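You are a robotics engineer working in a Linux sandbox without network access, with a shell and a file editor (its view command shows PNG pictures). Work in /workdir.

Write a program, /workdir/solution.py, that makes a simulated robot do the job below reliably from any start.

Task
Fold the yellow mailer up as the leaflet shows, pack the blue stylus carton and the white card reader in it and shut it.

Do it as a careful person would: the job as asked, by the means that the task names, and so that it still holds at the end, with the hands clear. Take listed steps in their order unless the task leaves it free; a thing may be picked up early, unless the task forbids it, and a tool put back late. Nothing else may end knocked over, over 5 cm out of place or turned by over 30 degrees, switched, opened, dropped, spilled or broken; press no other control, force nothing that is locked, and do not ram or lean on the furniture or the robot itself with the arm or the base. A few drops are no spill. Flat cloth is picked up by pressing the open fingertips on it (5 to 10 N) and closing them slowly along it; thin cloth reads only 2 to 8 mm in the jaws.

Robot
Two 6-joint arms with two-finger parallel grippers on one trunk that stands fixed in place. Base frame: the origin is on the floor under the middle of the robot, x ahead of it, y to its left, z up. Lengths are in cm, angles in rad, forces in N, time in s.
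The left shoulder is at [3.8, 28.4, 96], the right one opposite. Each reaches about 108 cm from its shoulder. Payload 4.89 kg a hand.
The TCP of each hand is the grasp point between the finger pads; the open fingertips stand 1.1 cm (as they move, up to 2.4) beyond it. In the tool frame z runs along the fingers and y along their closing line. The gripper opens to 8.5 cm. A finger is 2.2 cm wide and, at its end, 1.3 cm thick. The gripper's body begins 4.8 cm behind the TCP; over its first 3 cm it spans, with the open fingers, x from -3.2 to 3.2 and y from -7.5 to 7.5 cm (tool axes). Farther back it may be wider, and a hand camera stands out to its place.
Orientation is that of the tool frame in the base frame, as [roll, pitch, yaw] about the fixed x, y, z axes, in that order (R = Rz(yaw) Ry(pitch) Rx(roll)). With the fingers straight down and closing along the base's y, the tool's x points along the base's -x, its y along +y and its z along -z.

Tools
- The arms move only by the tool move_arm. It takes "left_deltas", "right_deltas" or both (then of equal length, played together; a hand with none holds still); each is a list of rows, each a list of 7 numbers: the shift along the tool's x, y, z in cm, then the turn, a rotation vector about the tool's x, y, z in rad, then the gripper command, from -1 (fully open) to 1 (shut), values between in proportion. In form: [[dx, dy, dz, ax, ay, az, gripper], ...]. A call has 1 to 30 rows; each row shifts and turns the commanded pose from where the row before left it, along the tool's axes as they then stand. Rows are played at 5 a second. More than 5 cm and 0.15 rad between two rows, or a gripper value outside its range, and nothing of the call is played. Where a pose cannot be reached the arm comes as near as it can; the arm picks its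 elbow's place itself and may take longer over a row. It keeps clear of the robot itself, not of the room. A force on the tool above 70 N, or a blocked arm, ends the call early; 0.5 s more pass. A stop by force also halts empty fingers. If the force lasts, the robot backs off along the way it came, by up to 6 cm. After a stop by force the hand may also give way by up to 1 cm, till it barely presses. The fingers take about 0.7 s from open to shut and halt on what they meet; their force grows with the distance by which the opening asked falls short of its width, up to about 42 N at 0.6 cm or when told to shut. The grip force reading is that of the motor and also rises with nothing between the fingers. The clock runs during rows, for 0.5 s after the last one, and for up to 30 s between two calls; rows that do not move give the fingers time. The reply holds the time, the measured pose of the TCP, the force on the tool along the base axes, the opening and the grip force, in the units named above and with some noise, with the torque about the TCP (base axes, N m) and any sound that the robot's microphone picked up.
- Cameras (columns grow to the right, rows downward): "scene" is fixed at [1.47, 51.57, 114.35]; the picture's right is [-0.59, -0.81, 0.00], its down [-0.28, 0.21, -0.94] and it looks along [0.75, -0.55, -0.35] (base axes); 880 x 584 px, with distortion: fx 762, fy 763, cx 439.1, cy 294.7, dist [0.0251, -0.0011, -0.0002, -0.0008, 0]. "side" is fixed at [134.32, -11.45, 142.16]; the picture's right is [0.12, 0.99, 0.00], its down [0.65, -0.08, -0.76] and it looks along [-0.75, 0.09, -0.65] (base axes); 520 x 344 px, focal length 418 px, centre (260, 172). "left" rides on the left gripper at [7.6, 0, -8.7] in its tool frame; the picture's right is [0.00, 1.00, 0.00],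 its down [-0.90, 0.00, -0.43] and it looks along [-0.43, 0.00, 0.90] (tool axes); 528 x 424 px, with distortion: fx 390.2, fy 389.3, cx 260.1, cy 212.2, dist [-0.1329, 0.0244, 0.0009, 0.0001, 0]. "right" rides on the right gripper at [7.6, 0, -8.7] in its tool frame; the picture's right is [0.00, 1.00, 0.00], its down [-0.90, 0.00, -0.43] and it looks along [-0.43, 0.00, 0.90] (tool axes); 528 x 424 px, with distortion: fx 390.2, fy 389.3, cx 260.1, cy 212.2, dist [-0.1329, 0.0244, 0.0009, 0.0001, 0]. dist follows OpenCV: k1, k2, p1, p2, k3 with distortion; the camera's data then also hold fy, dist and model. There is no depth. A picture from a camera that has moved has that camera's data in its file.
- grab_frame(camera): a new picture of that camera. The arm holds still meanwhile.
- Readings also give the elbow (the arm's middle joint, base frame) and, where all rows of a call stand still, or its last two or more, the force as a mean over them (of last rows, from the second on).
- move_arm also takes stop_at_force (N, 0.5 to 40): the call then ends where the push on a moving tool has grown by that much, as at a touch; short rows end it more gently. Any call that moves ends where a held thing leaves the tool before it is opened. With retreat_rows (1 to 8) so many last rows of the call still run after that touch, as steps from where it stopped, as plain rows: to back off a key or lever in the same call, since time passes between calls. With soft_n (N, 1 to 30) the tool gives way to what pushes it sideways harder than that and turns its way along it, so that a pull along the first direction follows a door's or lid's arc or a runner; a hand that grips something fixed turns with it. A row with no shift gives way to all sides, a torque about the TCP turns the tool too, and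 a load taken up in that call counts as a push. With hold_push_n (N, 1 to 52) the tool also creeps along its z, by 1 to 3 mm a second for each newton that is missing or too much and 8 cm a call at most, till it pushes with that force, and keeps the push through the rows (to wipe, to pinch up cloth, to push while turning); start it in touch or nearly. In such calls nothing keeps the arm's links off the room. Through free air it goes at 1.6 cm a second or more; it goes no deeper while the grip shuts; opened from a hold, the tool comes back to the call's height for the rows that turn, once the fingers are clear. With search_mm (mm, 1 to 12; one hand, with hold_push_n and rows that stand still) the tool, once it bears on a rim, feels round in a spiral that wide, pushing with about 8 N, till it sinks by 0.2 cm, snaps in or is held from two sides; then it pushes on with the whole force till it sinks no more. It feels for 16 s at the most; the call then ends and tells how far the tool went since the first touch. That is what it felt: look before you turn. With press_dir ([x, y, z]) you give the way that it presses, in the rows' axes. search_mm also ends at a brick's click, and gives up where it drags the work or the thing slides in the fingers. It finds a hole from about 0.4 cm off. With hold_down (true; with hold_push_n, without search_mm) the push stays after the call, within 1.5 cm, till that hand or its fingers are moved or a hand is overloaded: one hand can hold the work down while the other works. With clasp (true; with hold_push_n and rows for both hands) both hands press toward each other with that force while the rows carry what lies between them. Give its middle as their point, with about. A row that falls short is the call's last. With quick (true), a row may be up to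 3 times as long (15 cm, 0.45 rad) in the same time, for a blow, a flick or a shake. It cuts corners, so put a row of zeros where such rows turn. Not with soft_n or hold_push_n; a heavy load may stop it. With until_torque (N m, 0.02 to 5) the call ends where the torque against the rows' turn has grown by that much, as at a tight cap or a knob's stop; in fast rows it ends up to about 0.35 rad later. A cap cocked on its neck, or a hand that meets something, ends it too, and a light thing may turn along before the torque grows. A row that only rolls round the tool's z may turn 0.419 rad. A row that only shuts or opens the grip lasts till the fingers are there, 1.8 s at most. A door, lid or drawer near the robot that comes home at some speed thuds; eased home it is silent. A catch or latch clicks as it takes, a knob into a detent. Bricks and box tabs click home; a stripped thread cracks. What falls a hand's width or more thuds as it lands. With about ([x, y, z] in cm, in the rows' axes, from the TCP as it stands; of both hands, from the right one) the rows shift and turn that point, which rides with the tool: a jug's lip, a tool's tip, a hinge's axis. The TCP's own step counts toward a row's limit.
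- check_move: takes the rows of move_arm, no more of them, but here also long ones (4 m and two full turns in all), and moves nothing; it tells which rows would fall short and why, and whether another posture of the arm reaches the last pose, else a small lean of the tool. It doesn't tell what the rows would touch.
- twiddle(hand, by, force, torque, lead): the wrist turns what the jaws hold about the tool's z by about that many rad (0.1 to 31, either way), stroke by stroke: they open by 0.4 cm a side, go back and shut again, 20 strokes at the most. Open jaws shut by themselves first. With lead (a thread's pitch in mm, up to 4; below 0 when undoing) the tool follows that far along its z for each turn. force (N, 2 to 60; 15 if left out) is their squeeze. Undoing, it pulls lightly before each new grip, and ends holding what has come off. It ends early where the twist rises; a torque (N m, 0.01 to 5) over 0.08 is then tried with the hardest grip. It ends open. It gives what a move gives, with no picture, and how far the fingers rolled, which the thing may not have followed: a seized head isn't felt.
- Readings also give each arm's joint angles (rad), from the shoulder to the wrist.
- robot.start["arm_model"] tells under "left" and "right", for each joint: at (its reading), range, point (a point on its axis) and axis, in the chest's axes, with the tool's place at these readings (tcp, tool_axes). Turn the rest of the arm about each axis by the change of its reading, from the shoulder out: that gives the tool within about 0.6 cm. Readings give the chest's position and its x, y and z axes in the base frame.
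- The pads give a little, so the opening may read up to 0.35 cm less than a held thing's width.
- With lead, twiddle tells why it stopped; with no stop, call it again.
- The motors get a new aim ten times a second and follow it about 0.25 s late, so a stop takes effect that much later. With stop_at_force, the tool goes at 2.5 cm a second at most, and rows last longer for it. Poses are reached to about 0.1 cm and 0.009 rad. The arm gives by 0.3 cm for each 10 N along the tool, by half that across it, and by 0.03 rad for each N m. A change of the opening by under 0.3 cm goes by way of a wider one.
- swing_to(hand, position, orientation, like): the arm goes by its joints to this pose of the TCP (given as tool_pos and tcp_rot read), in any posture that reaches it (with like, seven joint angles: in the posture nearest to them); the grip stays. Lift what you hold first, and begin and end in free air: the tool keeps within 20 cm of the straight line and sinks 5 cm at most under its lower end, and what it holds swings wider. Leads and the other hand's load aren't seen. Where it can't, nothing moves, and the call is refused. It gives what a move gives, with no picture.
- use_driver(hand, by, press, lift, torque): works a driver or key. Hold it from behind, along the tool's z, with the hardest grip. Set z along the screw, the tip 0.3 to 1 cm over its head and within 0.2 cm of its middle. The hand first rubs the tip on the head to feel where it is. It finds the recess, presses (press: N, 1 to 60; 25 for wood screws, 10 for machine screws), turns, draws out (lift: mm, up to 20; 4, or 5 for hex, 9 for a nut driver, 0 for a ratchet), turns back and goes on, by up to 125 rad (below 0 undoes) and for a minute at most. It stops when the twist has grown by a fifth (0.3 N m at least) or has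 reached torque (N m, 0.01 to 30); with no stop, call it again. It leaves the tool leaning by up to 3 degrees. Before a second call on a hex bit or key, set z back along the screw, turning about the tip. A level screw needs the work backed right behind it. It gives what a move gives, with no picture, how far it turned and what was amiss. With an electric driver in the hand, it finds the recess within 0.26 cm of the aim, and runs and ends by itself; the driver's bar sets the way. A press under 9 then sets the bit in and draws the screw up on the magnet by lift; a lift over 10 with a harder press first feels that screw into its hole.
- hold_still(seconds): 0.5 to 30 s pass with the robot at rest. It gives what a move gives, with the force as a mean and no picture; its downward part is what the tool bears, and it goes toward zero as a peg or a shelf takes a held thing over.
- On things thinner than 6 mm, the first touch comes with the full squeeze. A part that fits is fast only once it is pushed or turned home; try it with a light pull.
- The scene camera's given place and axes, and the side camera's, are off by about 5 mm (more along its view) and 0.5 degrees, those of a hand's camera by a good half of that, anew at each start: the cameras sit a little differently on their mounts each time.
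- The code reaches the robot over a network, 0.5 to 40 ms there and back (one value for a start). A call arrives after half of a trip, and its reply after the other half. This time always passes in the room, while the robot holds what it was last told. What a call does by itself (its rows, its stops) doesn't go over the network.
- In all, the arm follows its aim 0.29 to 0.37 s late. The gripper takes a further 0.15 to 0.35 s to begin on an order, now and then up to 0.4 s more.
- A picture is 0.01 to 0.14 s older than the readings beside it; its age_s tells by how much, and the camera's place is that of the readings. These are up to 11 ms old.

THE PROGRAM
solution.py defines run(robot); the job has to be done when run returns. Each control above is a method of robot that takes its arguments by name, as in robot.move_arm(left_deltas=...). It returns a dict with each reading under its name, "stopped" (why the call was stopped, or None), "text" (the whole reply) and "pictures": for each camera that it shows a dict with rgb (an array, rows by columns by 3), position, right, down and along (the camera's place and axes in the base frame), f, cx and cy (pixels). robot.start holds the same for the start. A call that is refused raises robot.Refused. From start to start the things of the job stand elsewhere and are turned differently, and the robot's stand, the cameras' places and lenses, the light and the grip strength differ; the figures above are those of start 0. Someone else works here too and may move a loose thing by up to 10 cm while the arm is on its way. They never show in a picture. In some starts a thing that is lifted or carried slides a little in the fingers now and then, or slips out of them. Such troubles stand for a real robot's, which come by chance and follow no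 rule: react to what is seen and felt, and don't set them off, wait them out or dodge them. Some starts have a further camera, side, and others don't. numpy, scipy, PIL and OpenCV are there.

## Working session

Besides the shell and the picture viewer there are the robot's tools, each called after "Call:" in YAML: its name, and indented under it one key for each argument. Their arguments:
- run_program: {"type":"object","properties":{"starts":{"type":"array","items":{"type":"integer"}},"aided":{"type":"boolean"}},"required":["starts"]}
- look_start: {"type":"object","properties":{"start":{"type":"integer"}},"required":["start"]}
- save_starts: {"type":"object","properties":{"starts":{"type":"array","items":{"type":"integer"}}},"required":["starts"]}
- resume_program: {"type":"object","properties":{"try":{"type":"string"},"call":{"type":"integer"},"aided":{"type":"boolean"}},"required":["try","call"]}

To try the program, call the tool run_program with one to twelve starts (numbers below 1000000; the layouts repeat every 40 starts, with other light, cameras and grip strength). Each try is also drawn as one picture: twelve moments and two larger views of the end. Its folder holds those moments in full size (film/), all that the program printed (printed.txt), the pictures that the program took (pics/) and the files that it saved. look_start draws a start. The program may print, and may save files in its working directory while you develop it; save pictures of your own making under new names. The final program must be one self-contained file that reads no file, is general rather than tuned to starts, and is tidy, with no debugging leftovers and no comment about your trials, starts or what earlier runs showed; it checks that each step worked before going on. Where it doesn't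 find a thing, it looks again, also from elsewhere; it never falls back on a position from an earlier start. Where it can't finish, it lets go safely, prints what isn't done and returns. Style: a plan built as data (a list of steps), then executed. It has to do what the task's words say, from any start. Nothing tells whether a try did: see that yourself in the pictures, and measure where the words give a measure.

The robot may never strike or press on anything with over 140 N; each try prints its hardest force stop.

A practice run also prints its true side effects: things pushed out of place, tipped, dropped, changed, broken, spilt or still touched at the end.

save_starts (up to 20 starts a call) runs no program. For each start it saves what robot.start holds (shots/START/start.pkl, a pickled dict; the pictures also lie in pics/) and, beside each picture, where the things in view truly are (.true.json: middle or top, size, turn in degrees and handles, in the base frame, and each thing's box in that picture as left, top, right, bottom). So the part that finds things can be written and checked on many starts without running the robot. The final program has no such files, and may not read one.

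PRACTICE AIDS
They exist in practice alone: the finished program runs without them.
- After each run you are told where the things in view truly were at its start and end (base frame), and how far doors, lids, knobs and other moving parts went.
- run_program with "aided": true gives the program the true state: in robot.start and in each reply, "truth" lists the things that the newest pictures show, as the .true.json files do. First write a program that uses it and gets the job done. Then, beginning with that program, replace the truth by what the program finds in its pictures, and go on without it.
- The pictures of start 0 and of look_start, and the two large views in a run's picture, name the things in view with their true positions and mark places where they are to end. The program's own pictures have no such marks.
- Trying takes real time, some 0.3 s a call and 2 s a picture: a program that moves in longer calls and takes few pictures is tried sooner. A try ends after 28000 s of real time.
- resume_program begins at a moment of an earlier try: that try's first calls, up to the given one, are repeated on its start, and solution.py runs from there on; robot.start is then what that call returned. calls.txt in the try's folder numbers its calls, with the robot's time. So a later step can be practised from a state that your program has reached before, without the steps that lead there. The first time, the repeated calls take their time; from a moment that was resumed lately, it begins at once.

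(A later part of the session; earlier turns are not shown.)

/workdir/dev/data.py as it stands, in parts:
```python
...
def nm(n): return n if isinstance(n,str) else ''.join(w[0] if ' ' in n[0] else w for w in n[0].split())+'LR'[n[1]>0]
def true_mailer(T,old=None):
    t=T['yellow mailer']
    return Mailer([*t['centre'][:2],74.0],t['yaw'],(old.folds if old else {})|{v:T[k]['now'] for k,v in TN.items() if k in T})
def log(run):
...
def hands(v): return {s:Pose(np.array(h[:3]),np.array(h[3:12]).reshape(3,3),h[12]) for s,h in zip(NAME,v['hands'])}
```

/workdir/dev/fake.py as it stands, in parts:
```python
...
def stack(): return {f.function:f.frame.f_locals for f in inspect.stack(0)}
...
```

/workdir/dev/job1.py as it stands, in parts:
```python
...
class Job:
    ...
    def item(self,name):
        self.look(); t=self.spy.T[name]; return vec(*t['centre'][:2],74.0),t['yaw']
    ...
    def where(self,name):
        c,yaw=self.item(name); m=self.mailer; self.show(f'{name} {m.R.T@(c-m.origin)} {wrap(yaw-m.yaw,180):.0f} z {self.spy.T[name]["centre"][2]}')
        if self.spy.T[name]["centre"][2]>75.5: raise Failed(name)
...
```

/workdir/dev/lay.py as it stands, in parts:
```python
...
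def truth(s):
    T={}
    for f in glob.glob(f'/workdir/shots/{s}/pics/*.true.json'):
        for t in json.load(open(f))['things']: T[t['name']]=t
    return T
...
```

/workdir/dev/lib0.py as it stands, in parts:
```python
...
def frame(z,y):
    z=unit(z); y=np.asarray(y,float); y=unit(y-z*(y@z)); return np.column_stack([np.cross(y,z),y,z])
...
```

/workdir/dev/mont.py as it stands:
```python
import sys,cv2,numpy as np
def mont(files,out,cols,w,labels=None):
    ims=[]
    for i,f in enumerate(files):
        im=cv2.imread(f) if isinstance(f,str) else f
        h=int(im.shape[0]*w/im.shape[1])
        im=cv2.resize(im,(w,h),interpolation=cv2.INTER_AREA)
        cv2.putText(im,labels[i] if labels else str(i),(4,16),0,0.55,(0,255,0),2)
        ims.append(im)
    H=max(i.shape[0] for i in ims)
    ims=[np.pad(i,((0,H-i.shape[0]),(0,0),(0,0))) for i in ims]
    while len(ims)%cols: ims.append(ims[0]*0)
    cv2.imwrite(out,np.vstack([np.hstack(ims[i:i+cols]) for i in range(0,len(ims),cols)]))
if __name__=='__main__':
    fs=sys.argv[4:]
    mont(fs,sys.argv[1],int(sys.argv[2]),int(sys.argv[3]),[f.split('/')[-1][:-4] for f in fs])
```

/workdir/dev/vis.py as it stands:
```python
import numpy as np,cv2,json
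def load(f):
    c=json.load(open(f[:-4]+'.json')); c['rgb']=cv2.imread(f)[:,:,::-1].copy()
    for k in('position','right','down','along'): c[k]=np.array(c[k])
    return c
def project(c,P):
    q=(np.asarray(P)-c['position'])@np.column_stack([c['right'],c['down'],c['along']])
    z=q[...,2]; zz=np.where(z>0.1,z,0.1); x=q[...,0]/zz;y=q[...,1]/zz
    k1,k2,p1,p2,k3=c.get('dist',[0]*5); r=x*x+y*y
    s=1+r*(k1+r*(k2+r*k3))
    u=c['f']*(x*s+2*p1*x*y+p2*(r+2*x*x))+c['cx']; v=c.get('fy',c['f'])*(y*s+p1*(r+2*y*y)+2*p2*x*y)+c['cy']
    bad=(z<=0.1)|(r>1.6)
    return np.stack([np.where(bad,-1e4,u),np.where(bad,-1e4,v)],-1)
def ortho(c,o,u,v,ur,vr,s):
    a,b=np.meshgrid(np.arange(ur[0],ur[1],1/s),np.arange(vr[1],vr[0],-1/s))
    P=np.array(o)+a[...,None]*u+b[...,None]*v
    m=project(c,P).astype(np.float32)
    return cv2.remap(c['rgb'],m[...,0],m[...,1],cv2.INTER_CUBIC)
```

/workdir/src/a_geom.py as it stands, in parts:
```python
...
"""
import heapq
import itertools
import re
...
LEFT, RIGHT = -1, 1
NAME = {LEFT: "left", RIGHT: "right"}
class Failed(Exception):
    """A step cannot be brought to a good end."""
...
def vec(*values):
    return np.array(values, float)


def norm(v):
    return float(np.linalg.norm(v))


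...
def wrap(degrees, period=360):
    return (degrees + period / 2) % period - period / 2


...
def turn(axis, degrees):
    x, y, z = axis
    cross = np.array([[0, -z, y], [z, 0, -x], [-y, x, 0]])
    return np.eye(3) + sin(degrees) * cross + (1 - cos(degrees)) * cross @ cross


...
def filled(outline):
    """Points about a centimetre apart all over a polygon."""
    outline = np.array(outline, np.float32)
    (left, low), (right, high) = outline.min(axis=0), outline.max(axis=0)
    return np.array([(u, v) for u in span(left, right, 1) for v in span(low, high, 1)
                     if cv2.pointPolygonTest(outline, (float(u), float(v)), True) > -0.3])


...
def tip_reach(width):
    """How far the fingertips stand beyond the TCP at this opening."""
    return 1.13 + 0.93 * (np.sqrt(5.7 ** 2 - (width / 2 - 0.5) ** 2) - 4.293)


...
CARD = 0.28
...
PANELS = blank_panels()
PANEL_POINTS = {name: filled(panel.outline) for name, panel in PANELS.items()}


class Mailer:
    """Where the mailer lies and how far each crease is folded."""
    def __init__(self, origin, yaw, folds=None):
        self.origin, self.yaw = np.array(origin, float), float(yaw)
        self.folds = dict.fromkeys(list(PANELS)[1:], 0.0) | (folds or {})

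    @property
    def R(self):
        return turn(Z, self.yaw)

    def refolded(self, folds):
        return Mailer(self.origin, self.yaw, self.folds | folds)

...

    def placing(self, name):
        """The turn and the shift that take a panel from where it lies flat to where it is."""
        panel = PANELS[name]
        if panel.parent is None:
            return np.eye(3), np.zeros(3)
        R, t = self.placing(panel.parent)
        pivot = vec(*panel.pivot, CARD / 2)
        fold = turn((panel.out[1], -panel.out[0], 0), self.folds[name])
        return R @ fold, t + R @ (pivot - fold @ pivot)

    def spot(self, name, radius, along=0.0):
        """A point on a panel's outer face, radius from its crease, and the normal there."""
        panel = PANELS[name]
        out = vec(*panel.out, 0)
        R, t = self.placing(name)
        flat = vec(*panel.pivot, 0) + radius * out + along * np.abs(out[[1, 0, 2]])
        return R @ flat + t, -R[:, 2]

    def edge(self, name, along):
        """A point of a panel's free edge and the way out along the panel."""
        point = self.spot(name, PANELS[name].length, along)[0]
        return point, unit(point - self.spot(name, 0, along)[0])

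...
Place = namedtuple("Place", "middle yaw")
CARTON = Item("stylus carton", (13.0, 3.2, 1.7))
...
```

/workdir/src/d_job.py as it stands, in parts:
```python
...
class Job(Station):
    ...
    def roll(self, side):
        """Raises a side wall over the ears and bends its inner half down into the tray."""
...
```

View /workdir/pics/m1.png

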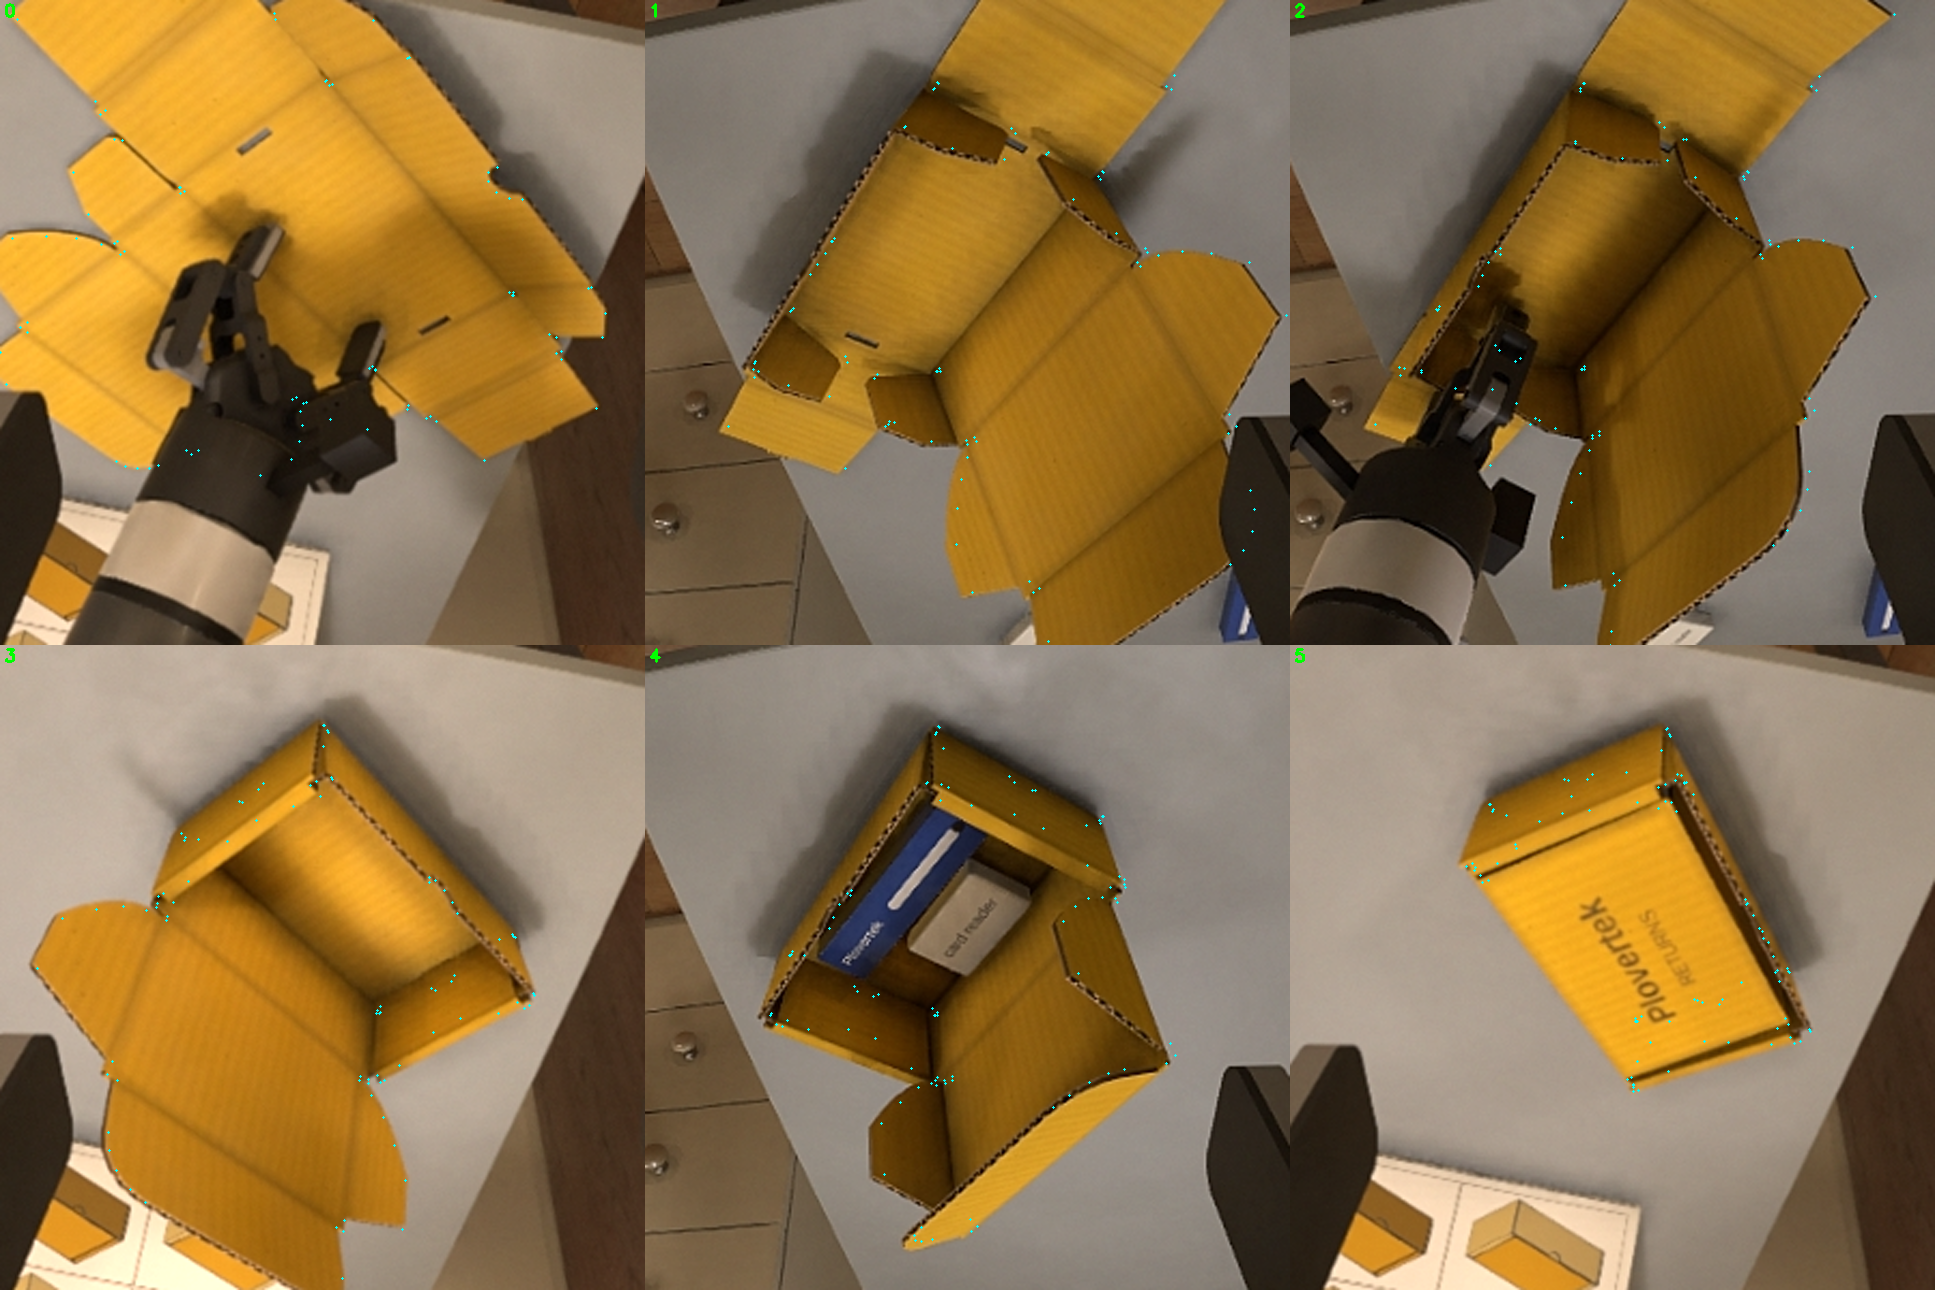

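```bash
cd /workdir
python3 - <<'EOF'
s=open('/workdir/src/a_geom.py').read()
s=s.replace("import heapq\n","import copy\nimport heapq\n")
s=s.replace('''    def placing(self, name):
        """The turn and the shift that take a panel from where it lies flat to where it is."""
        panel = PANELS[name]
        if panel.parent is None:
            return np.eye(3), np.zeros(3)
        R, t = self.placing(panel.parent)
        pivot = vec(*panel.pivot, CARD / 2)
        fold = turn((panel.out[1], -panel.out[0], 0), self.folds[name])
        return R @ fold, t + R @ (pivot - fold @ pivot)
''','''    def moved(self, dx, dy, dyaw):
        return Mailer(self.origin + (dx, dy, 0), self.yaw + dyaw, self.folds)

    def placing(self, name):
        """The turn and the shift that take a panel from where it lies flat to where it is."""
        if name not in self.placings:
            R, t = self.placing(PANELS[name].parent)
            fold, shift = folding(name, self.folds[name])
            self.placings[name] = R @ fold, t + R @ shift
        return self.placings[name]
''')
s=s.replace('''        self.folds = dict.fromkeys(list(PANELS)[1:], 0.0) | (folds or {})

    @property
    def R(self):
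        return turn(Z, self.yaw)
''','''        self.R = turn(Z, self.yaw)
        self.folds = dict.fromkeys(CREASES, 0.0) | (folds or {})
        self.placings = {"base": (np.eye(3), np.zeros(3))}
''')
s=s.replace('''PANEL_POINTS = {name: filled(panel.outline) for name, panel in PANELS.items()}
''','''CREASES = list(PANELS)[1:]
PANEL_POINTS = {name: filled(panel.outline) for name, panel in PANELS.items()}


@functools.lru_cache(maxsize=512)
def folding(name, angle):
    """The turn and the shift of a panel about its own crease."""
    panel = PANELS[name]
    pivot = vec(*panel.pivot, CARD / 2)
    fold = turn((panel.out[1], -panel.out[0], 0), angle)
    return fold, pivot - fold @ pivot
''').replace("import heapq\n","import functools\nimport heapq\n")
open('/workdir/src/a_geom.py','w').write(s)
EOF
cat > src/c_eyes.py <<'EOF'


# ---------------------------------------------------------------- pictures

def sampled(image, pixels, outside=0.0):
    """The image's values at a table of pixel positions."""
    return cv2.remap(image, np.ascontiguousarray(pixels, np.float32), None, cv2.INTER_LINEAR,
                     borderMode=cv2.BORDER_CONSTANT, borderValue=outside)


def hand_balls(pose, whole):
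    """Balls, as middle and radius, that enclose a hand's fingers or the whole hand."""
    balls = [((0, sign * (pose.width / 2 + out), z), radius) for sign in (-1, 1)
             for out, z, radius in ((0.4, tip_reach(pose.width) - 0.8, 1.6), (0.6, -1.4, 1.7),
                                    (1.0, -3.0, 2.0))]
    if whole:
        balls += [((0, sign * (pose.width / 4 + 2.8), -5), 2.8) for sign in (-1, 1)]
        balls += [((0, 0, z), 4.8) for z in range(-9, -34, -4)]
        balls += [((8, 0, -10), 3.2), ((-5.5, 0, -11), 3.0)]
    return [(pose.p + pose.R @ middle, radius) for middle, radius in balls]


class View:
    """A hand camera's picture, with the colour measures that tell the things apart."""

    def __init__(self, picture, side, hands):
        self.side = side
        self.eye = vec(*picture["position"])
        axes = np.column_stack([picture[name] for name in ("right", "down", "along")])
        self.axes = Rotation.from_matrix(axes).as_matrix()
        self.focal = vec(picture["f"], picture.get("fy", picture["f"]))
        self.centre = vec(picture["cx"], picture["cy"])
        self.distortion = vec(*picture.get("dist", np.zeros(5)))
        red, green, blue = cv2.split(cv2.GaussianBlur(np.float32(picture["rgb"]), (0, 0), 0.7))
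        self.free = self.clear_of(hands, red.shape)
        self.card = green - 1.3 * blue
        self.yellow = np.clip(((green - blue) / (green + blue + 8) - 0.40) / 0.08, -1, 1)
        self.yellow[self.free == 0] = 0
        self.blue = np.clip((blue - red) / (blue + red + 8), -0.05, 0.3)
        self.white = np.log(blue + 8)

    def clear_of(self, hands, shape):
        """Marks the pixels in which no hand is in the way."""
        pixels = np.float32(np.dstack(np.meshgrid(*(np.arange(1.5, n, 4) for n in shape[::-1]))))
        rays = self.rays(pixels.reshape(-1, 2))
        free = np.ones(len(rays), bool)
        for side, pose in hands.items():
            for middle, radius in hand_balls(pose, side != self.side):
                way = middle - self.eye
                free &= rays @ way < np.sqrt(max(0, way @ way - radius ** 2))
        return cv2.resize(np.float32(free.reshape(pixels.shape[:2])), shape[::-1])

    def remounted(self, error):
        """The same picture from a camera shifted and turned by error, in its own axes."""
        view = copy.copy(self)
        view.eye = self.eye + self.axes @ error[:3]
        view.axes = self.axes @ Rotation.from_rotvec(error[3:], degrees=True).as_matrix()
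        return view

    def rays(self, pixels):
        flat = cv2.undistortPoints(((pixels - self.centre) / self.focal)[:, None], np.eye(3),
                                   self.distortion)[:, 0]
        rays = np.column_stack([flat, np.ones(len(flat))]) @ self.axes.T
        return rays / np.linalg.norm(rays, axis=1, keepdims=True)

    def project(self, points):
        own = (points - self.eye) @ self.axes
        x, y = np.moveaxis(np.clip(own[..., :2] / np.maximum(own[..., 2:], 0.1), -1.2, 1.2), -1, 0)
        k1, k2, p1, p2, k3 = self.distortion
        r = x * x + y * y
        scale = 1 + r * (k1 + r * (k2 + r * k3))
        return self.centre + self.focal * np.stack([x * scale + 2 * p1 * x * y + p2 * (r + 2 * x * x),
                                                    y * scale + 2 * p2 * x * y + p1 * (r + 2 * y * y)], -1)

    def from_above(self, image, middle, yaw, radius, grain):
        """The level square around middle, drawn with its rows along yaw; NaN where unseen."""
        steps = np.arange(-round(radius / grain), round(radius / grain) + 1) * grain
        along, across, _ = turn(Z, yaw).T
        points = middle + steps[None, :, None] * along + steps[:, None, None] * across
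        pixels = self.project(points)
        return points, np.where(sampled(self.free, pixels) > 0.99, sampled(image, pixels), np.nan)


# ---------------------------------------------------------------- matching the mailer

class Outlines:
    """Points along the outlines of all panels, as they lie flat."""
    GRAIN = 0.1

    def __init__(self):
        rows = []
        self.labels = np.full((640, 640), -1, np.int32)
        for index, panel in enumerate(PANELS.values()):
            corners = np.array(panel.outline)
            cv2.fillPoly(self.labels, [np.int32(np.round(corners / self.GRAIN)) + 320], index)
            for start, end in zip(corners, np.roll(corners, -1, axis=0)):
                count = int(np.ceil(norm(end - start) / 0.8))
                rows += [(index, *(start + (i + 0.5) * (end - start) / count), *(end - start) / count)
                         for i in range(count)]
        rows = np.array(rows)
        self.panel = rows[:, 0].astype(int)
        self.points = np.column_stack([rows[:, 1:3], np.full(len(rows), CARD / 2)])
        self.steps = np.column_stack([rows[:, 3:5], np.zeros(len(rows))])
        self.outward = np.cross(self.steps, Z) / np.linalg.norm(self.steps, axis=1, keepdims=True)
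        self.creased = self.label_at(self.points + 0.12 * self.outward) >= 0
        self.splits = np.flatnonzero(np.diff(self.panel)) + 1

    def label_at(self, points):
        cells = np.clip(np.round(points[..., :2] / self.GRAIN) + 320, 0, 639).astype(int)
        return self.labels[cells[..., 1], cells[..., 0]]


OUTLINES = Outlines()


class Shape:
    """The outline points of a mailer in the base frame."""

    def __init__(self, mailer):
        turns, shifts = (np.array(part) for part in zip(*map(mailer.placing, PANELS)))
        self.turns, self.shifts = mailer.R @ turns, mailer.origin + shifts @ mailer.R.T
        self.normals = self.turns[OUTLINES.panel, :, 2]
        self.points = self.turned(OUTLINES.points) + self.shifts[OUTLINES.panel]

    def turned(self, vectors):
        return np.einsum("nij,nj->ni", self.turns[OUTLINES.panel], vectors)

    def on_faces(self, faces):
        return self.points + faces[:, None] * CARD / 2 * self.normals

    def cover(self, view):
        """The pixels that the mailer covers in a view."""
        corners = np.int32(view.project(self.points - self.turned(OUTLINES.steps) / 2) * 8)
        mask = np.zeros(view.yellow.shape, np.uint8)
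        for polygon in np.split(corners, OUTLINES.splits):
            cv2.fillPoly(mask, [polygon], 1, shift=3)
        return mask

    def card_along(self, eye, points):
        """For the sight line to each point: whether other card is before it, and on it at all."""
        eyes = np.einsum("pji,pj->pi", self.turns, eye - self.shifts)[:, None]
        ways = (points - eye) @ self.turns
        share = (CARD / 2 - eyes[..., 2]) / (ways[..., 2] + 1e-9)
        panels = np.arange(len(PANELS))[:, None]
        hits = (OUTLINES.label_at(eyes + share[..., None] * ways) == panels) & (panels != OUTLINES.panel)
        return (hits & (share < 0.992)).any(axis=0), hits.any(axis=0)


class Edges:
    """The edges of a mailer that should show in a view, and what the picture has there."""

    def __init__(self, shape, view):
        sight = view.eye - shape.points
        self.view, self.faces = view, np.sign(np.sum(sight * shape.normals, axis=1))
        outward = shape.turned(OUTLINES.outward)
        hidden, backed = shape.card_along(view.eye, shape.points + 0.3 * outward)
        points = shape.on_faces(self.faces)
        pixels = view.project(points)
        free = sampled(view.free, pixels[:, None])[:, 0] > 0.99
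        self.shown = shown = np.flatnonzero(free & ~hidden & ~(backed & OUTLINES.creased))
        self.pixels = pixels[shown]
        along = view.project((points + shape.turned(OUTLINES.steps))[shown]) - self.pixels
        self.lengths = np.linalg.norm(along, axis=1) + 1e-6
        self.across = along[:, ::-1] * (-1, 1) * (self.faces[shown] / self.lengths)[:, None]
        self.either_way = (backed & (np.sum(sight * outward, axis=1) < 0))[shown]

    def strengths(self, reach):
        """How steeply the card's colour falls off, at up to reach pixels beside each edge."""
        if not len(self.shown):
            return np.zeros((0, 2 * reach + 1))
        offsets = np.arange(-reach - 1, reach + 2)[:, None]
        profiles = sampled(self.view.card, self.pixels[:, None] + offsets * self.across[:, None], np.nan)
        level = np.maximum(profiles.max(axis=1, keepdims=True), 0) + 15
        fall = np.nan_to_num((profiles[:, :-2] - profiles[:, 2:]) / (2 * level))
        return np.where(self.either_way[:, None], np.abs(fall), fall)

    def support(self):
        return np.clip(self.strengths(1).max(axis=1) / 0.15, 0, 1)

    def misses(self, reach):
        """How far beside each edge the picture has one, and how sure that is."""
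        strengths = self.strengths(reach + 1)
        nearness = 1 - 0.5 * np.linspace(-1, 1, 2 * reach + 1) ** 2
        best = 1 + np.argmax(strengths[:, 1:-1] * nearness, axis=1)
        before, peak, after = (strengths[np.arange(len(best)), best + k] for k in (-1, 0, 1))
        fine = np.clip(0.5 * (after - before) / np.maximum(2 * peak - before - after, 1e-6), -1, 1)
        return best - reach - 1 + fine, np.clip((peak - 0.05) / 0.15, 0, 1) * np.minimum(1, self.lengths / 5)


def overlap(views, shape):
    """Yellow pixels that the mailer covers, less the others that it covers."""
    return sum(float(np.vdot(view.yellow, np.float32(shape.cover(view)))) for view in views)


def likeness(views, mailer):
    shape = Shape(mailer)
    edges = [Edges(shape, view) for view in views]
    return overlap(views, shape) / 4 + sum(e.lengths @ (e.support() - 0.45) for e in edges)


def agreement(views, mailer):
    """The share of the mailer's edges that the pictures bear out."""
    edges = [Edges(Shape(mailer), view) for view in views]
    return sum(e.lengths @ e.support() for e in edges) / max(300, sum(e.lengths.sum() for e in edges))


def adjust(scene, spreads, reaches):
    """Least squares on the edges, for values near zero that scene turns into mailer and views."""
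    values = np.zeros(len(spreads))
    for reach in reaches:
        mailer, views = scene(values)
        edges = [Edges(Shape(mailer), view) for view in views]
        misses, weights = (np.concatenate(part) for part in zip(*(e.misses(reach) for e in edges)))
        slopes = []
        for nudge in np.diag(0.01 * spreads):
            mailer, views = scene(values + nudge)
            shape = Shape(mailer)
            slopes.append(np.concatenate([
                100 * np.sum((view.project(shape.on_faces(e.faces)[e.shown]) - e.pixels) * e.across, axis=1)
                for e, view in zip(edges, views)]))
        slopes, step = np.array(slopes), np.zeros(len(spreads))
        for _ in range(5):
            weighted = slopes * weights / (1 + ((misses - step @ slopes) / (0.3 * reach)) ** 2)
            step = np.linalg.solve(weighted @ slopes.T + np.eye(len(spreads)),
                                   weighted @ misses - values / spreads)
        values = values + step * spreads
    return values


def polished(views, mailer, loose):
    """Fine fit of the mailer's place and creases; those not named as loose hardly give."""
    names = [name for name in CREASES if name in loose or abs(mailer.folds[name]) > 5]

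    def scene(values):
        folds = {name: mailer.folds[name] + value for name, value in zip(names, values[3:])}
        return mailer.moved(*values[:3]).refolded(folds), views

    spreads = vec(1, 1, 3, *(6 if name in loose else 0.7 for name in names))
    return scene(adjust(scene, spreads, (6, 4, 3, 2)))[0]


def rescanned(views, mailer, expected):
    """Finds the angles of the creases that were worked on, one by one."""
    def best(options):
        return max(options, key=lambda option: likeness(views, option))

    before = mailer.folds
    mailer = best(mailer.refolded({name: before[name] + share * (angle - before[name])
                                   for name, angle in expected.items()})
                  for share in np.linspace(0, 1, 6))
    for name in (name for name in CREASES if name in expected):
        angles = (mailer.folds[name], *range(-40 if name[0].endswith("ear") else 0, 116, 4))
        mailer = best(mailer.refolded({name: angle}) for angle in angles)
        mailer = best(mailer.refolded({name: mailer.folds[name] + by}) for by in (0, -2, -1, 1, 2))
    return mailer


def located(views, mailer):
    """Searches the views for a mailer that is folded like this one."""
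    def climb(guess, stride):
        score = overlap(views, Shape(guess))
        for move in itertools.islice(itertools.cycle(np.diag(stride * vec(1, 1, 4))), 12):
            for option in (guess.moved(*move), guess.moved(*-move)):
                if (gain := overlap(views, Shape(option)) - score) > 0:
                    guess, score = option, score + gain
                    break
        return score, guess

    spots = []
    for view in views:
        _, _, stats, middles = cv2.connectedComponentsWithStats(np.uint8(view.yellow > 0.1))
        if len(stats) > 1:
            largest = 1 + np.argmax(stats[1:, cv2.CC_STAT_AREA])
            ray = view.rays(middles[[largest]])[0]
            height = Shape(mailer).points[:, 2].mean()
            spots.append((stats[largest, cv2.CC_STAT_AREA], view.eye + ray * (height - view.eye[2]) / ray[2]))
    guesses = [mailer]
    for yaw in range(0, 360, 30) if spots else ():
        turned = mailer.moved(0, 0, yaw)
        shift = max(spots, key=lambda spot: spot[0])[1] - Shape(turned).points.mean(axis=0)
        guesses.append(turned.moved(*shift[:2], 0))
    for stride, keep in ((2.5, 4), (1, 2), (0.35, 1)):
        ranked = sorted((climb(guess, stride) for guess in guesses), key=lambda pair: -pair[0])
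        guesses = [guess for _, guess in ranked[:keep]]
    return guesses[0]


# ---------------------------------------------------------------- the table and the things

def table_corner(views, inside):
    """The table's corner that points to the robot: where two edges to the darker floor meet."""
    grain, run, total = 0.5, 50, 0
    for view in views:
        points, light = view.from_above(view.white, inside, -45, 50, grain)
        for axis in (0, 1):
            rise = np.nan_to_num(np.clip(np.roll(light, -2, axis) - np.roll(light, 2, axis), -0.5, 0.5))
            total = total + np.roll(cv2.blur(rise, (run, 1) if axis == 0 else (1, run)), -run // 2, 1 - axis)
    near = total[:len(total) // 2 - 6, :len(total) // 2 - 6]
    return points[np.unravel_index(np.argmax(near), near.shape)][:2] if near.max() > 0.4 else None


def best_rectangle(view, item, around, radius, yaws, grain):
    """The place where a rectangle of the thing's size stands out most on all four sides."""
    image, depth = (view.blue, item.size[2]) if item == CARTON else (view.white, 0.2)
    strip, found = round(0.6 / grain) | 1, []
    for yaw in yaws:
        points, picture = view.from_above(image, around - depth / 2 * Z, yaw, radius + 8, grain)
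        unseen, picture = np.float32(np.isnan(picture)), np.nan_to_num(picture)
        sight = np.abs((around - view.eye) @ turn(Z, yaw))
        sizes = (item.size[:2] + depth * sight[:2] / sight[2]) / grain
        sides = []
        for axis, (size, other) in enumerate((sizes[::-1], sizes)):
            window = (int(0.9 * other) | 1, strip)[::1 - 2 * axis]
            mean = np.where(cv2.blur(unseen, window) > 1e-3, np.nan, cv2.blur(picture, window))
            inner, outer = round((size - strip) / 2), round((size + strip) / 2)
            sides += [np.roll(mean, sign * inner, axis) - np.roll(mean, sign * outer, axis) for sign in (-1, 1)]
        sides = np.clip(np.nan_to_num(sides), 0, 1)
        score = np.sqrt(np.sqrt(sides.prod(axis=0)))
        score[np.linalg.norm(points[..., :2] - around[:2], axis=2) > radius] = 0
        at = np.unravel_index(np.argmax(score), score.shape)
        found.append((score[at], Place(points[at] + depth / 2 * Z, yaw)))
    return max(found, key=lambda pair: pair[0])


def spotted(view, item, around, radius):
    """Where a thing lies within radius of around, or None."""
    _, place = best_rectangle(view, item, around, radius, range(0, 180, 6), 0.2 + radius / 400)
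    score, place = best_rectangle(view, item, place.middle, 0.8, place.yaw + np.arange(-5, 6), 0.06)
    return place if score > 0.13 else None


class Eyes:
    """Takes pictures with the hand cameras and keeps track of how these sit on their mounts."""

    def __init__(self, rig):
        self.rig = rig
        self.errors = {side: np.zeros(6) for side in NAME}
        self.calibrated = False

    def view(self, side):
        picture = self.rig.picture(side)
        return View(picture, side, {hand: self.rig.pose(hand) for hand in NAME}).remounted(self.errors[side])

    def find_blank(self, views, guess):
        """The flat blank, with the height at which it lies, or None."""
        mailer = located(views, guess)

        def scene(values):
            return Mailer(mailer.origin + values[:3], mailer.yaw + values[3]), views

        mailer = scene(adjust(scene, vec(2, 2, 3, 4), (12, 8, 6, 4, 3)))[0]
        return mailer if agreement(views, mailer) > 0.5 else None

    def calibrate(self, views, mailer):
        """Fits the errors of both mounts, and the blank's place, to views from all round."""
        def scene(values):
            errors = dict(zip(NAME, values[3:].reshape(2, 6)))
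            return mailer.moved(*values[:3]), [view.remounted(errors[view.side]) for view in views]

        values = adjust(scene, vec(1, 1, 2, *[0.15] * 12), (12, 8, 5, 3, 2))
        mailer, views = scene(values)
        if agreement(views, mailer) < 0.75:
            raise Failed("the views of the blank do not agree")
        for side, error in zip(NAME, values[3:].reshape(2, 6)):
            self.errors[side] = self.errors[side] + error
        self.calibrated = True
        return mailer

    def refit(self, views, mailer, expected):
        """The mailer as the views show it; expected holds the angles that were worked toward."""
        def settled(guess):
            for _ in range(2 if expected else 1):
                guess = polished(views, rescanned(views, guess, expected), expected)
            return guess

        fit = settled(mailer)
        if agreement(views, fit) < 0.7:
            guesses = [mailer] + [mailer.refolded(expected)] * bool(expected)
            fit = max([fit] + [settled(located(views, guess)) for guess in guesses],
                      key=lambda option: likeness(views, option))
        return fit if agreement(views, fit) > 0.45 else None
EOF
cat > dev/evalv.py <<'EOF'
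import sys,time; sys.path.insert(0,'/workdir/dev')
from data import *
exec(open('/workdir/src/c_eyes.py').read())
EXP={'front':85,'back':84,'lid':0,'tuck':15}
def expect(working,m):
    w=set(working); 
    if not w: return {}
    ex={n:m.folds[n] for n in w}
    if ('front ear',LEFT) in w and ('front ear',RIGHT) in w: ex|={'front':86,('front ear',LEFT):-30,('front ear',RIGHT):-30}
    elif 'back' in w and 'lid' in w: ex|={'back':84,'tuck':15,('back ear',LEFT):-10,('back ear',RIGHT):-10}
    else:
        for n in w:
            if n in('front','back'): continue
            ex[n]={'tuck':88 if 'lid' in w else 68,'lid':90}.get(n,88)
    return ex
def draw(v,m,S=1.6,crop=330):
    im=v.bgr; mid=v.project(m.origin+m.R@vec(0,3,4)).astype(int); x0,y0=np.clip(mid-crop//2,0,(528-crop,424-crop))
    im=cv2.resize(np.clip(im[y0:y0+crop,x0:x0+crop]*(1.4-.5*(v.free[y0:y0+crop,x0:x0+crop,None]<.5)),0,255).astype(np.uint8),None,fx=S,fy=S,interpolation=cv2.INTER_CUBIC)
    e=Edges(Shape(m),v)
    for q,s in zip((e.pixels-(x0,y0)+.5)*S-.5,e.support()): cv2.circle(im,tuple(np.round(q).astype(int)),1,(255,255,0) if s>.5 else (0,0,255),-1)
    return im
def views(e,eyes):
    out=[]
    for v in e['views']:
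        p=load(v['file']); w=View(p,v['side'],hands(v)).remounted(eyes.errors[v['side']]); w.bgr=p['rgb'][:,:,::-1]; out.append(w)
    return out
def diff(m,t,lim=2.5):
    d=t.R.T@(m.origin-t.origin)
    return f"d({d[0]:.2f},{d[1]:.2f},{wrap(m.yaw-t.yaw):.1f}) "+' '.join(f"{nm(n)}{m.folds[n]:.0f}/{t.folds[n]:.0f}" for n in CREASES if abs(m.folds[n]-t.folds[n])>lim*(3 if n[0] in('top','inner') and t.folds[n]>60 else 1))
if __name__=='__main__':
  show=[int(a) for a in sys.argv[2:]]; ims=[]; lb=[]
  for run in sys.argv[1].split(','):
    L=log(run); eyes=Eyes(None); m=None; t=None
    for i,e in enumerate(L):
        if e['kind'] in('hand','find'): continue
        t=true_mailer(e['T'],t); vs=views(e,eyes); t0=time.time(); extra=''
        if e['kind']=='survey':
            m=eyes.find_blank(vs,Mailer((60,0,75),0)); extra=f"z{m.origin[2]:.2f} corner {table_corner(vs,m.origin)}"
        elif e['kind']=='calibrate':
            m.origin[2]=74; m=eyes.calibrate(vs,m); extra=str(list(eyes.errors.values())); vs=views(e,eyes)
        else:
            f=eyes.refit(vs,m,expect(e['working'],m))
            if f is None: extra='LOST'; f=t
            m=f
        print(i,len(vs),f"{time.time()-t0:.1f}s a{agreement(vs,m):.2f}",diff(m,t),extra)
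        if i in show: ims+=[draw(v,m) for v in vs]; lb+=[str(i)]*len(vs)
  if ims: mont(ims,'/workdir/pics/m1.png',min(4,len(ims)),490,lb)
EOF
OMP_NUM_THREADS=1 python3 dev/evalv.py 035_start7 0 10 17 19 26 46 52 2>&1 | tail -50
```

```text
0 2 1.4s a0.91 d(0.01,-0.46,0.0)  z74.40 corner [34.76 11.95]
1 2 1.5s a0.86 d(0.13,-0.56,0.2)  
2 2 1.4s a0.87 d(0.51,-0.29,0.4)  
3 2 0.1s a0.86 d(0.51,-0.29,0.5)  
4 8 0.7s a0.95 d(0.02,-0.02,0.1)  [array([ 0.1 , -0.24,  0.48, -0.12,  0.41, -0.01]), array([ 0.25,  0.06,  0.36, -0.16, -0.16,  0.28])]
5 2 0.1s a0.93 d(0.00,-0.02,0.1)  
6 1 1.4s a0.91 d(0.08,-0.02,0.1)  
7 1 1.4s a0.89 d(0.14,-0.04,-0.1) feL3/0 
8 2 2.6s a0.92 d(0.02,-0.08,-0.2)  
9 1 1.5s a0.89 d(0.10,-0.09,-0.3) feL3/0 
10 1 1.4s a0.88 d(0.10,-0.07,-0.3)  
11 2 2.5s a0.93 d(0.01,-0.06,0.0)  
12 1 2.1s a0.95 d(-0.04,-0.08,0.1)  
13 1 2.4s a0.95 d(-0.10,0.01,-0.5)  
14 1 2.2s a0.94 d(-0.04,-0.07,-0.6)  
15 2 4.3s a0.95 d(0.04,0.01,0.1) beR-13/-10 
16 1 1.8s a0.93 d(0.09,0.02,0.1) feR-28/-30 beR-13/-10 
17 2 3.6s a0.87 d(0.03,-0.06,0.2)  
18 1 1.7s a0.86 d(-0.07,-0.17,-0.1) beL-14/-10 
19 2 3.3s a0.84 d(0.06,-0.04,0.1) feL-0/82 
20 1 2.1s a0.93 d(-0.13,-0.23,-0.0) feL-0/82 outerL3/0 
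21 1 2.1s a0.90 d(-0.13,-0.06,-0.2) feL-0/82 
22 1 2.3s a0.91 d(-0.08,-0.14,-0.0) tuck18/15 feL-0/82 topL10/0 innerL15/27 
23 2 4.0s a0.83 d(0.06,-0.00,-0.5) feL-0/89 beL83/89 topL101/83 innerL87/96 
24 1 1.4s a0.83 d(0.12,-0.07,-0.3) feL-0/90 beL83/90 topL101/83 innerL87/98 
25 1 1.4s a0.84 d(0.09,-0.00,-0.5) feL-0/90 beL83/90 topL100/82 innerL86/98 topR12/0 innerR11/26 
26 2 2.6s a0.82 d(0.01,-0.09,-0.1) feL-0/89 beL82/89 topL100/82 innerL86/98 feR82/89 beR79/89 outerR86/89 topR56/88 innerR108/91 
30 2 0.2s a0.82 d(-0.00,-0.10,-0.1) feL-0/89 beL82/89 topL100/82 innerL86/98 feR82/89 beR79/89 outerR86/89 topR56/88 innerR108/91 
33 1 0.3s a0.86 d(-0.01,-0.13,0.1) feL-0/89 beL82/89 topL100/82 innerL86/98 feR82/89 beR79/89 outerR86/89 topR56/88 innerR108/91 
37 2 0.3s a0.84 d(0.00,-0.09,-0.1) feL-0/89 beL82/89 topL100/82 innerL86/98 feR82/89 beR79/89 outerR86/89 topR56/88 innerR108/91 
39 1 0.1s a0.87 d(-0.02,-0.13,0.1) feL-0/89 beL82/89 topL100/82 innerL86/98 feR82/89 beR79/89 outerR86/89 topR56/88 innerR108/91 
42 2 0.3s a0.84 d(-0.01,-0.09,-0.1) feL-0/89 beL82/89 topL100/82 innerL86/98 feR82/89 beR79/89 outerR86/89 topR56/88 innerR108/91 
43 1 0.9s a0.86 d(-0.03,-0.12,0.2) feL-0/89 beL82/89 topL100/82 innerL86/98 feR82/89 beR79/89 outerR86/89 topR56/88 innerR109/91 
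44 2 1.8s a0.85 d(-0.03,-0.06,-0.2) feL-0/89 beL82/89 topL101/81 innerL86/98 feR82/89 beR79/89 outerR87/89 topR56/88 innerR109/91 
45 1 1.0s a0.82 d(0.02,-0.03,-0.3) feL-0/89 beL82/89 topL100/81 innerL86/98 feR82/89 beR79/89 topR56/88 innerR109/91 
46 2 1.1s a0.85 d(-0.06,-0.08,-0.5) feL-0/89 beL82/89 topL100/81 innerL86/98 feR82/89 beR79/89 outerR87/90 topR56/86 innerR109/93 
47 1 1.0s a0.82 d(-0.11,-0.04,-0.4) tuck69/66 feL-0/90 beL82/90 topL100/81 innerL86/98 feR82/89 beR80/89 topR56/86 innerR109/93 
48 2 1.8s a0.87 d(0.04,-0.07,-0.5) lid49/45 tuck63/66 feL-0/89 beL82/90 topL101/83 innerL87/97 feR83/89 beR80/89 topR56/85 innerR109/94 
49 1 1.1s a0.85 d(-0.13,-0.03,-0.5) lid49/45 tuck64/66 feL-0/89 beL82/90 topL101/83 innerL87/97 feR83/89 beR80/89 topR56/85 innerR109/94 
50 2 1.8s a0.86 d(0.07,-0.10,0.1) front87/82 back88/91 lid50/46 tuck63/66 feL-0/90 beL83/90 topL101/78 innerL87/101 feR83/90 beR80/90 topR56/79 innerR109/100 
51 1 1.0s a0.87 d(-0.11,0.03,-0.3) front87/82 lid49/46 tuck64/66 feL-0/90 beL83/90 topL101/78 innerL87/101 feR83/90 beR80/90 topR56/79 innerR109/100 
52 2 1.7s a0.86 d(0.04,-0.07,0.1) lid98/91 tuck82/88 feL-0/90 beL83/90 topL101/78 innerL87/101 wingL86/89 feR83/90 beR81/90 topR56/79 innerR109/100 
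```

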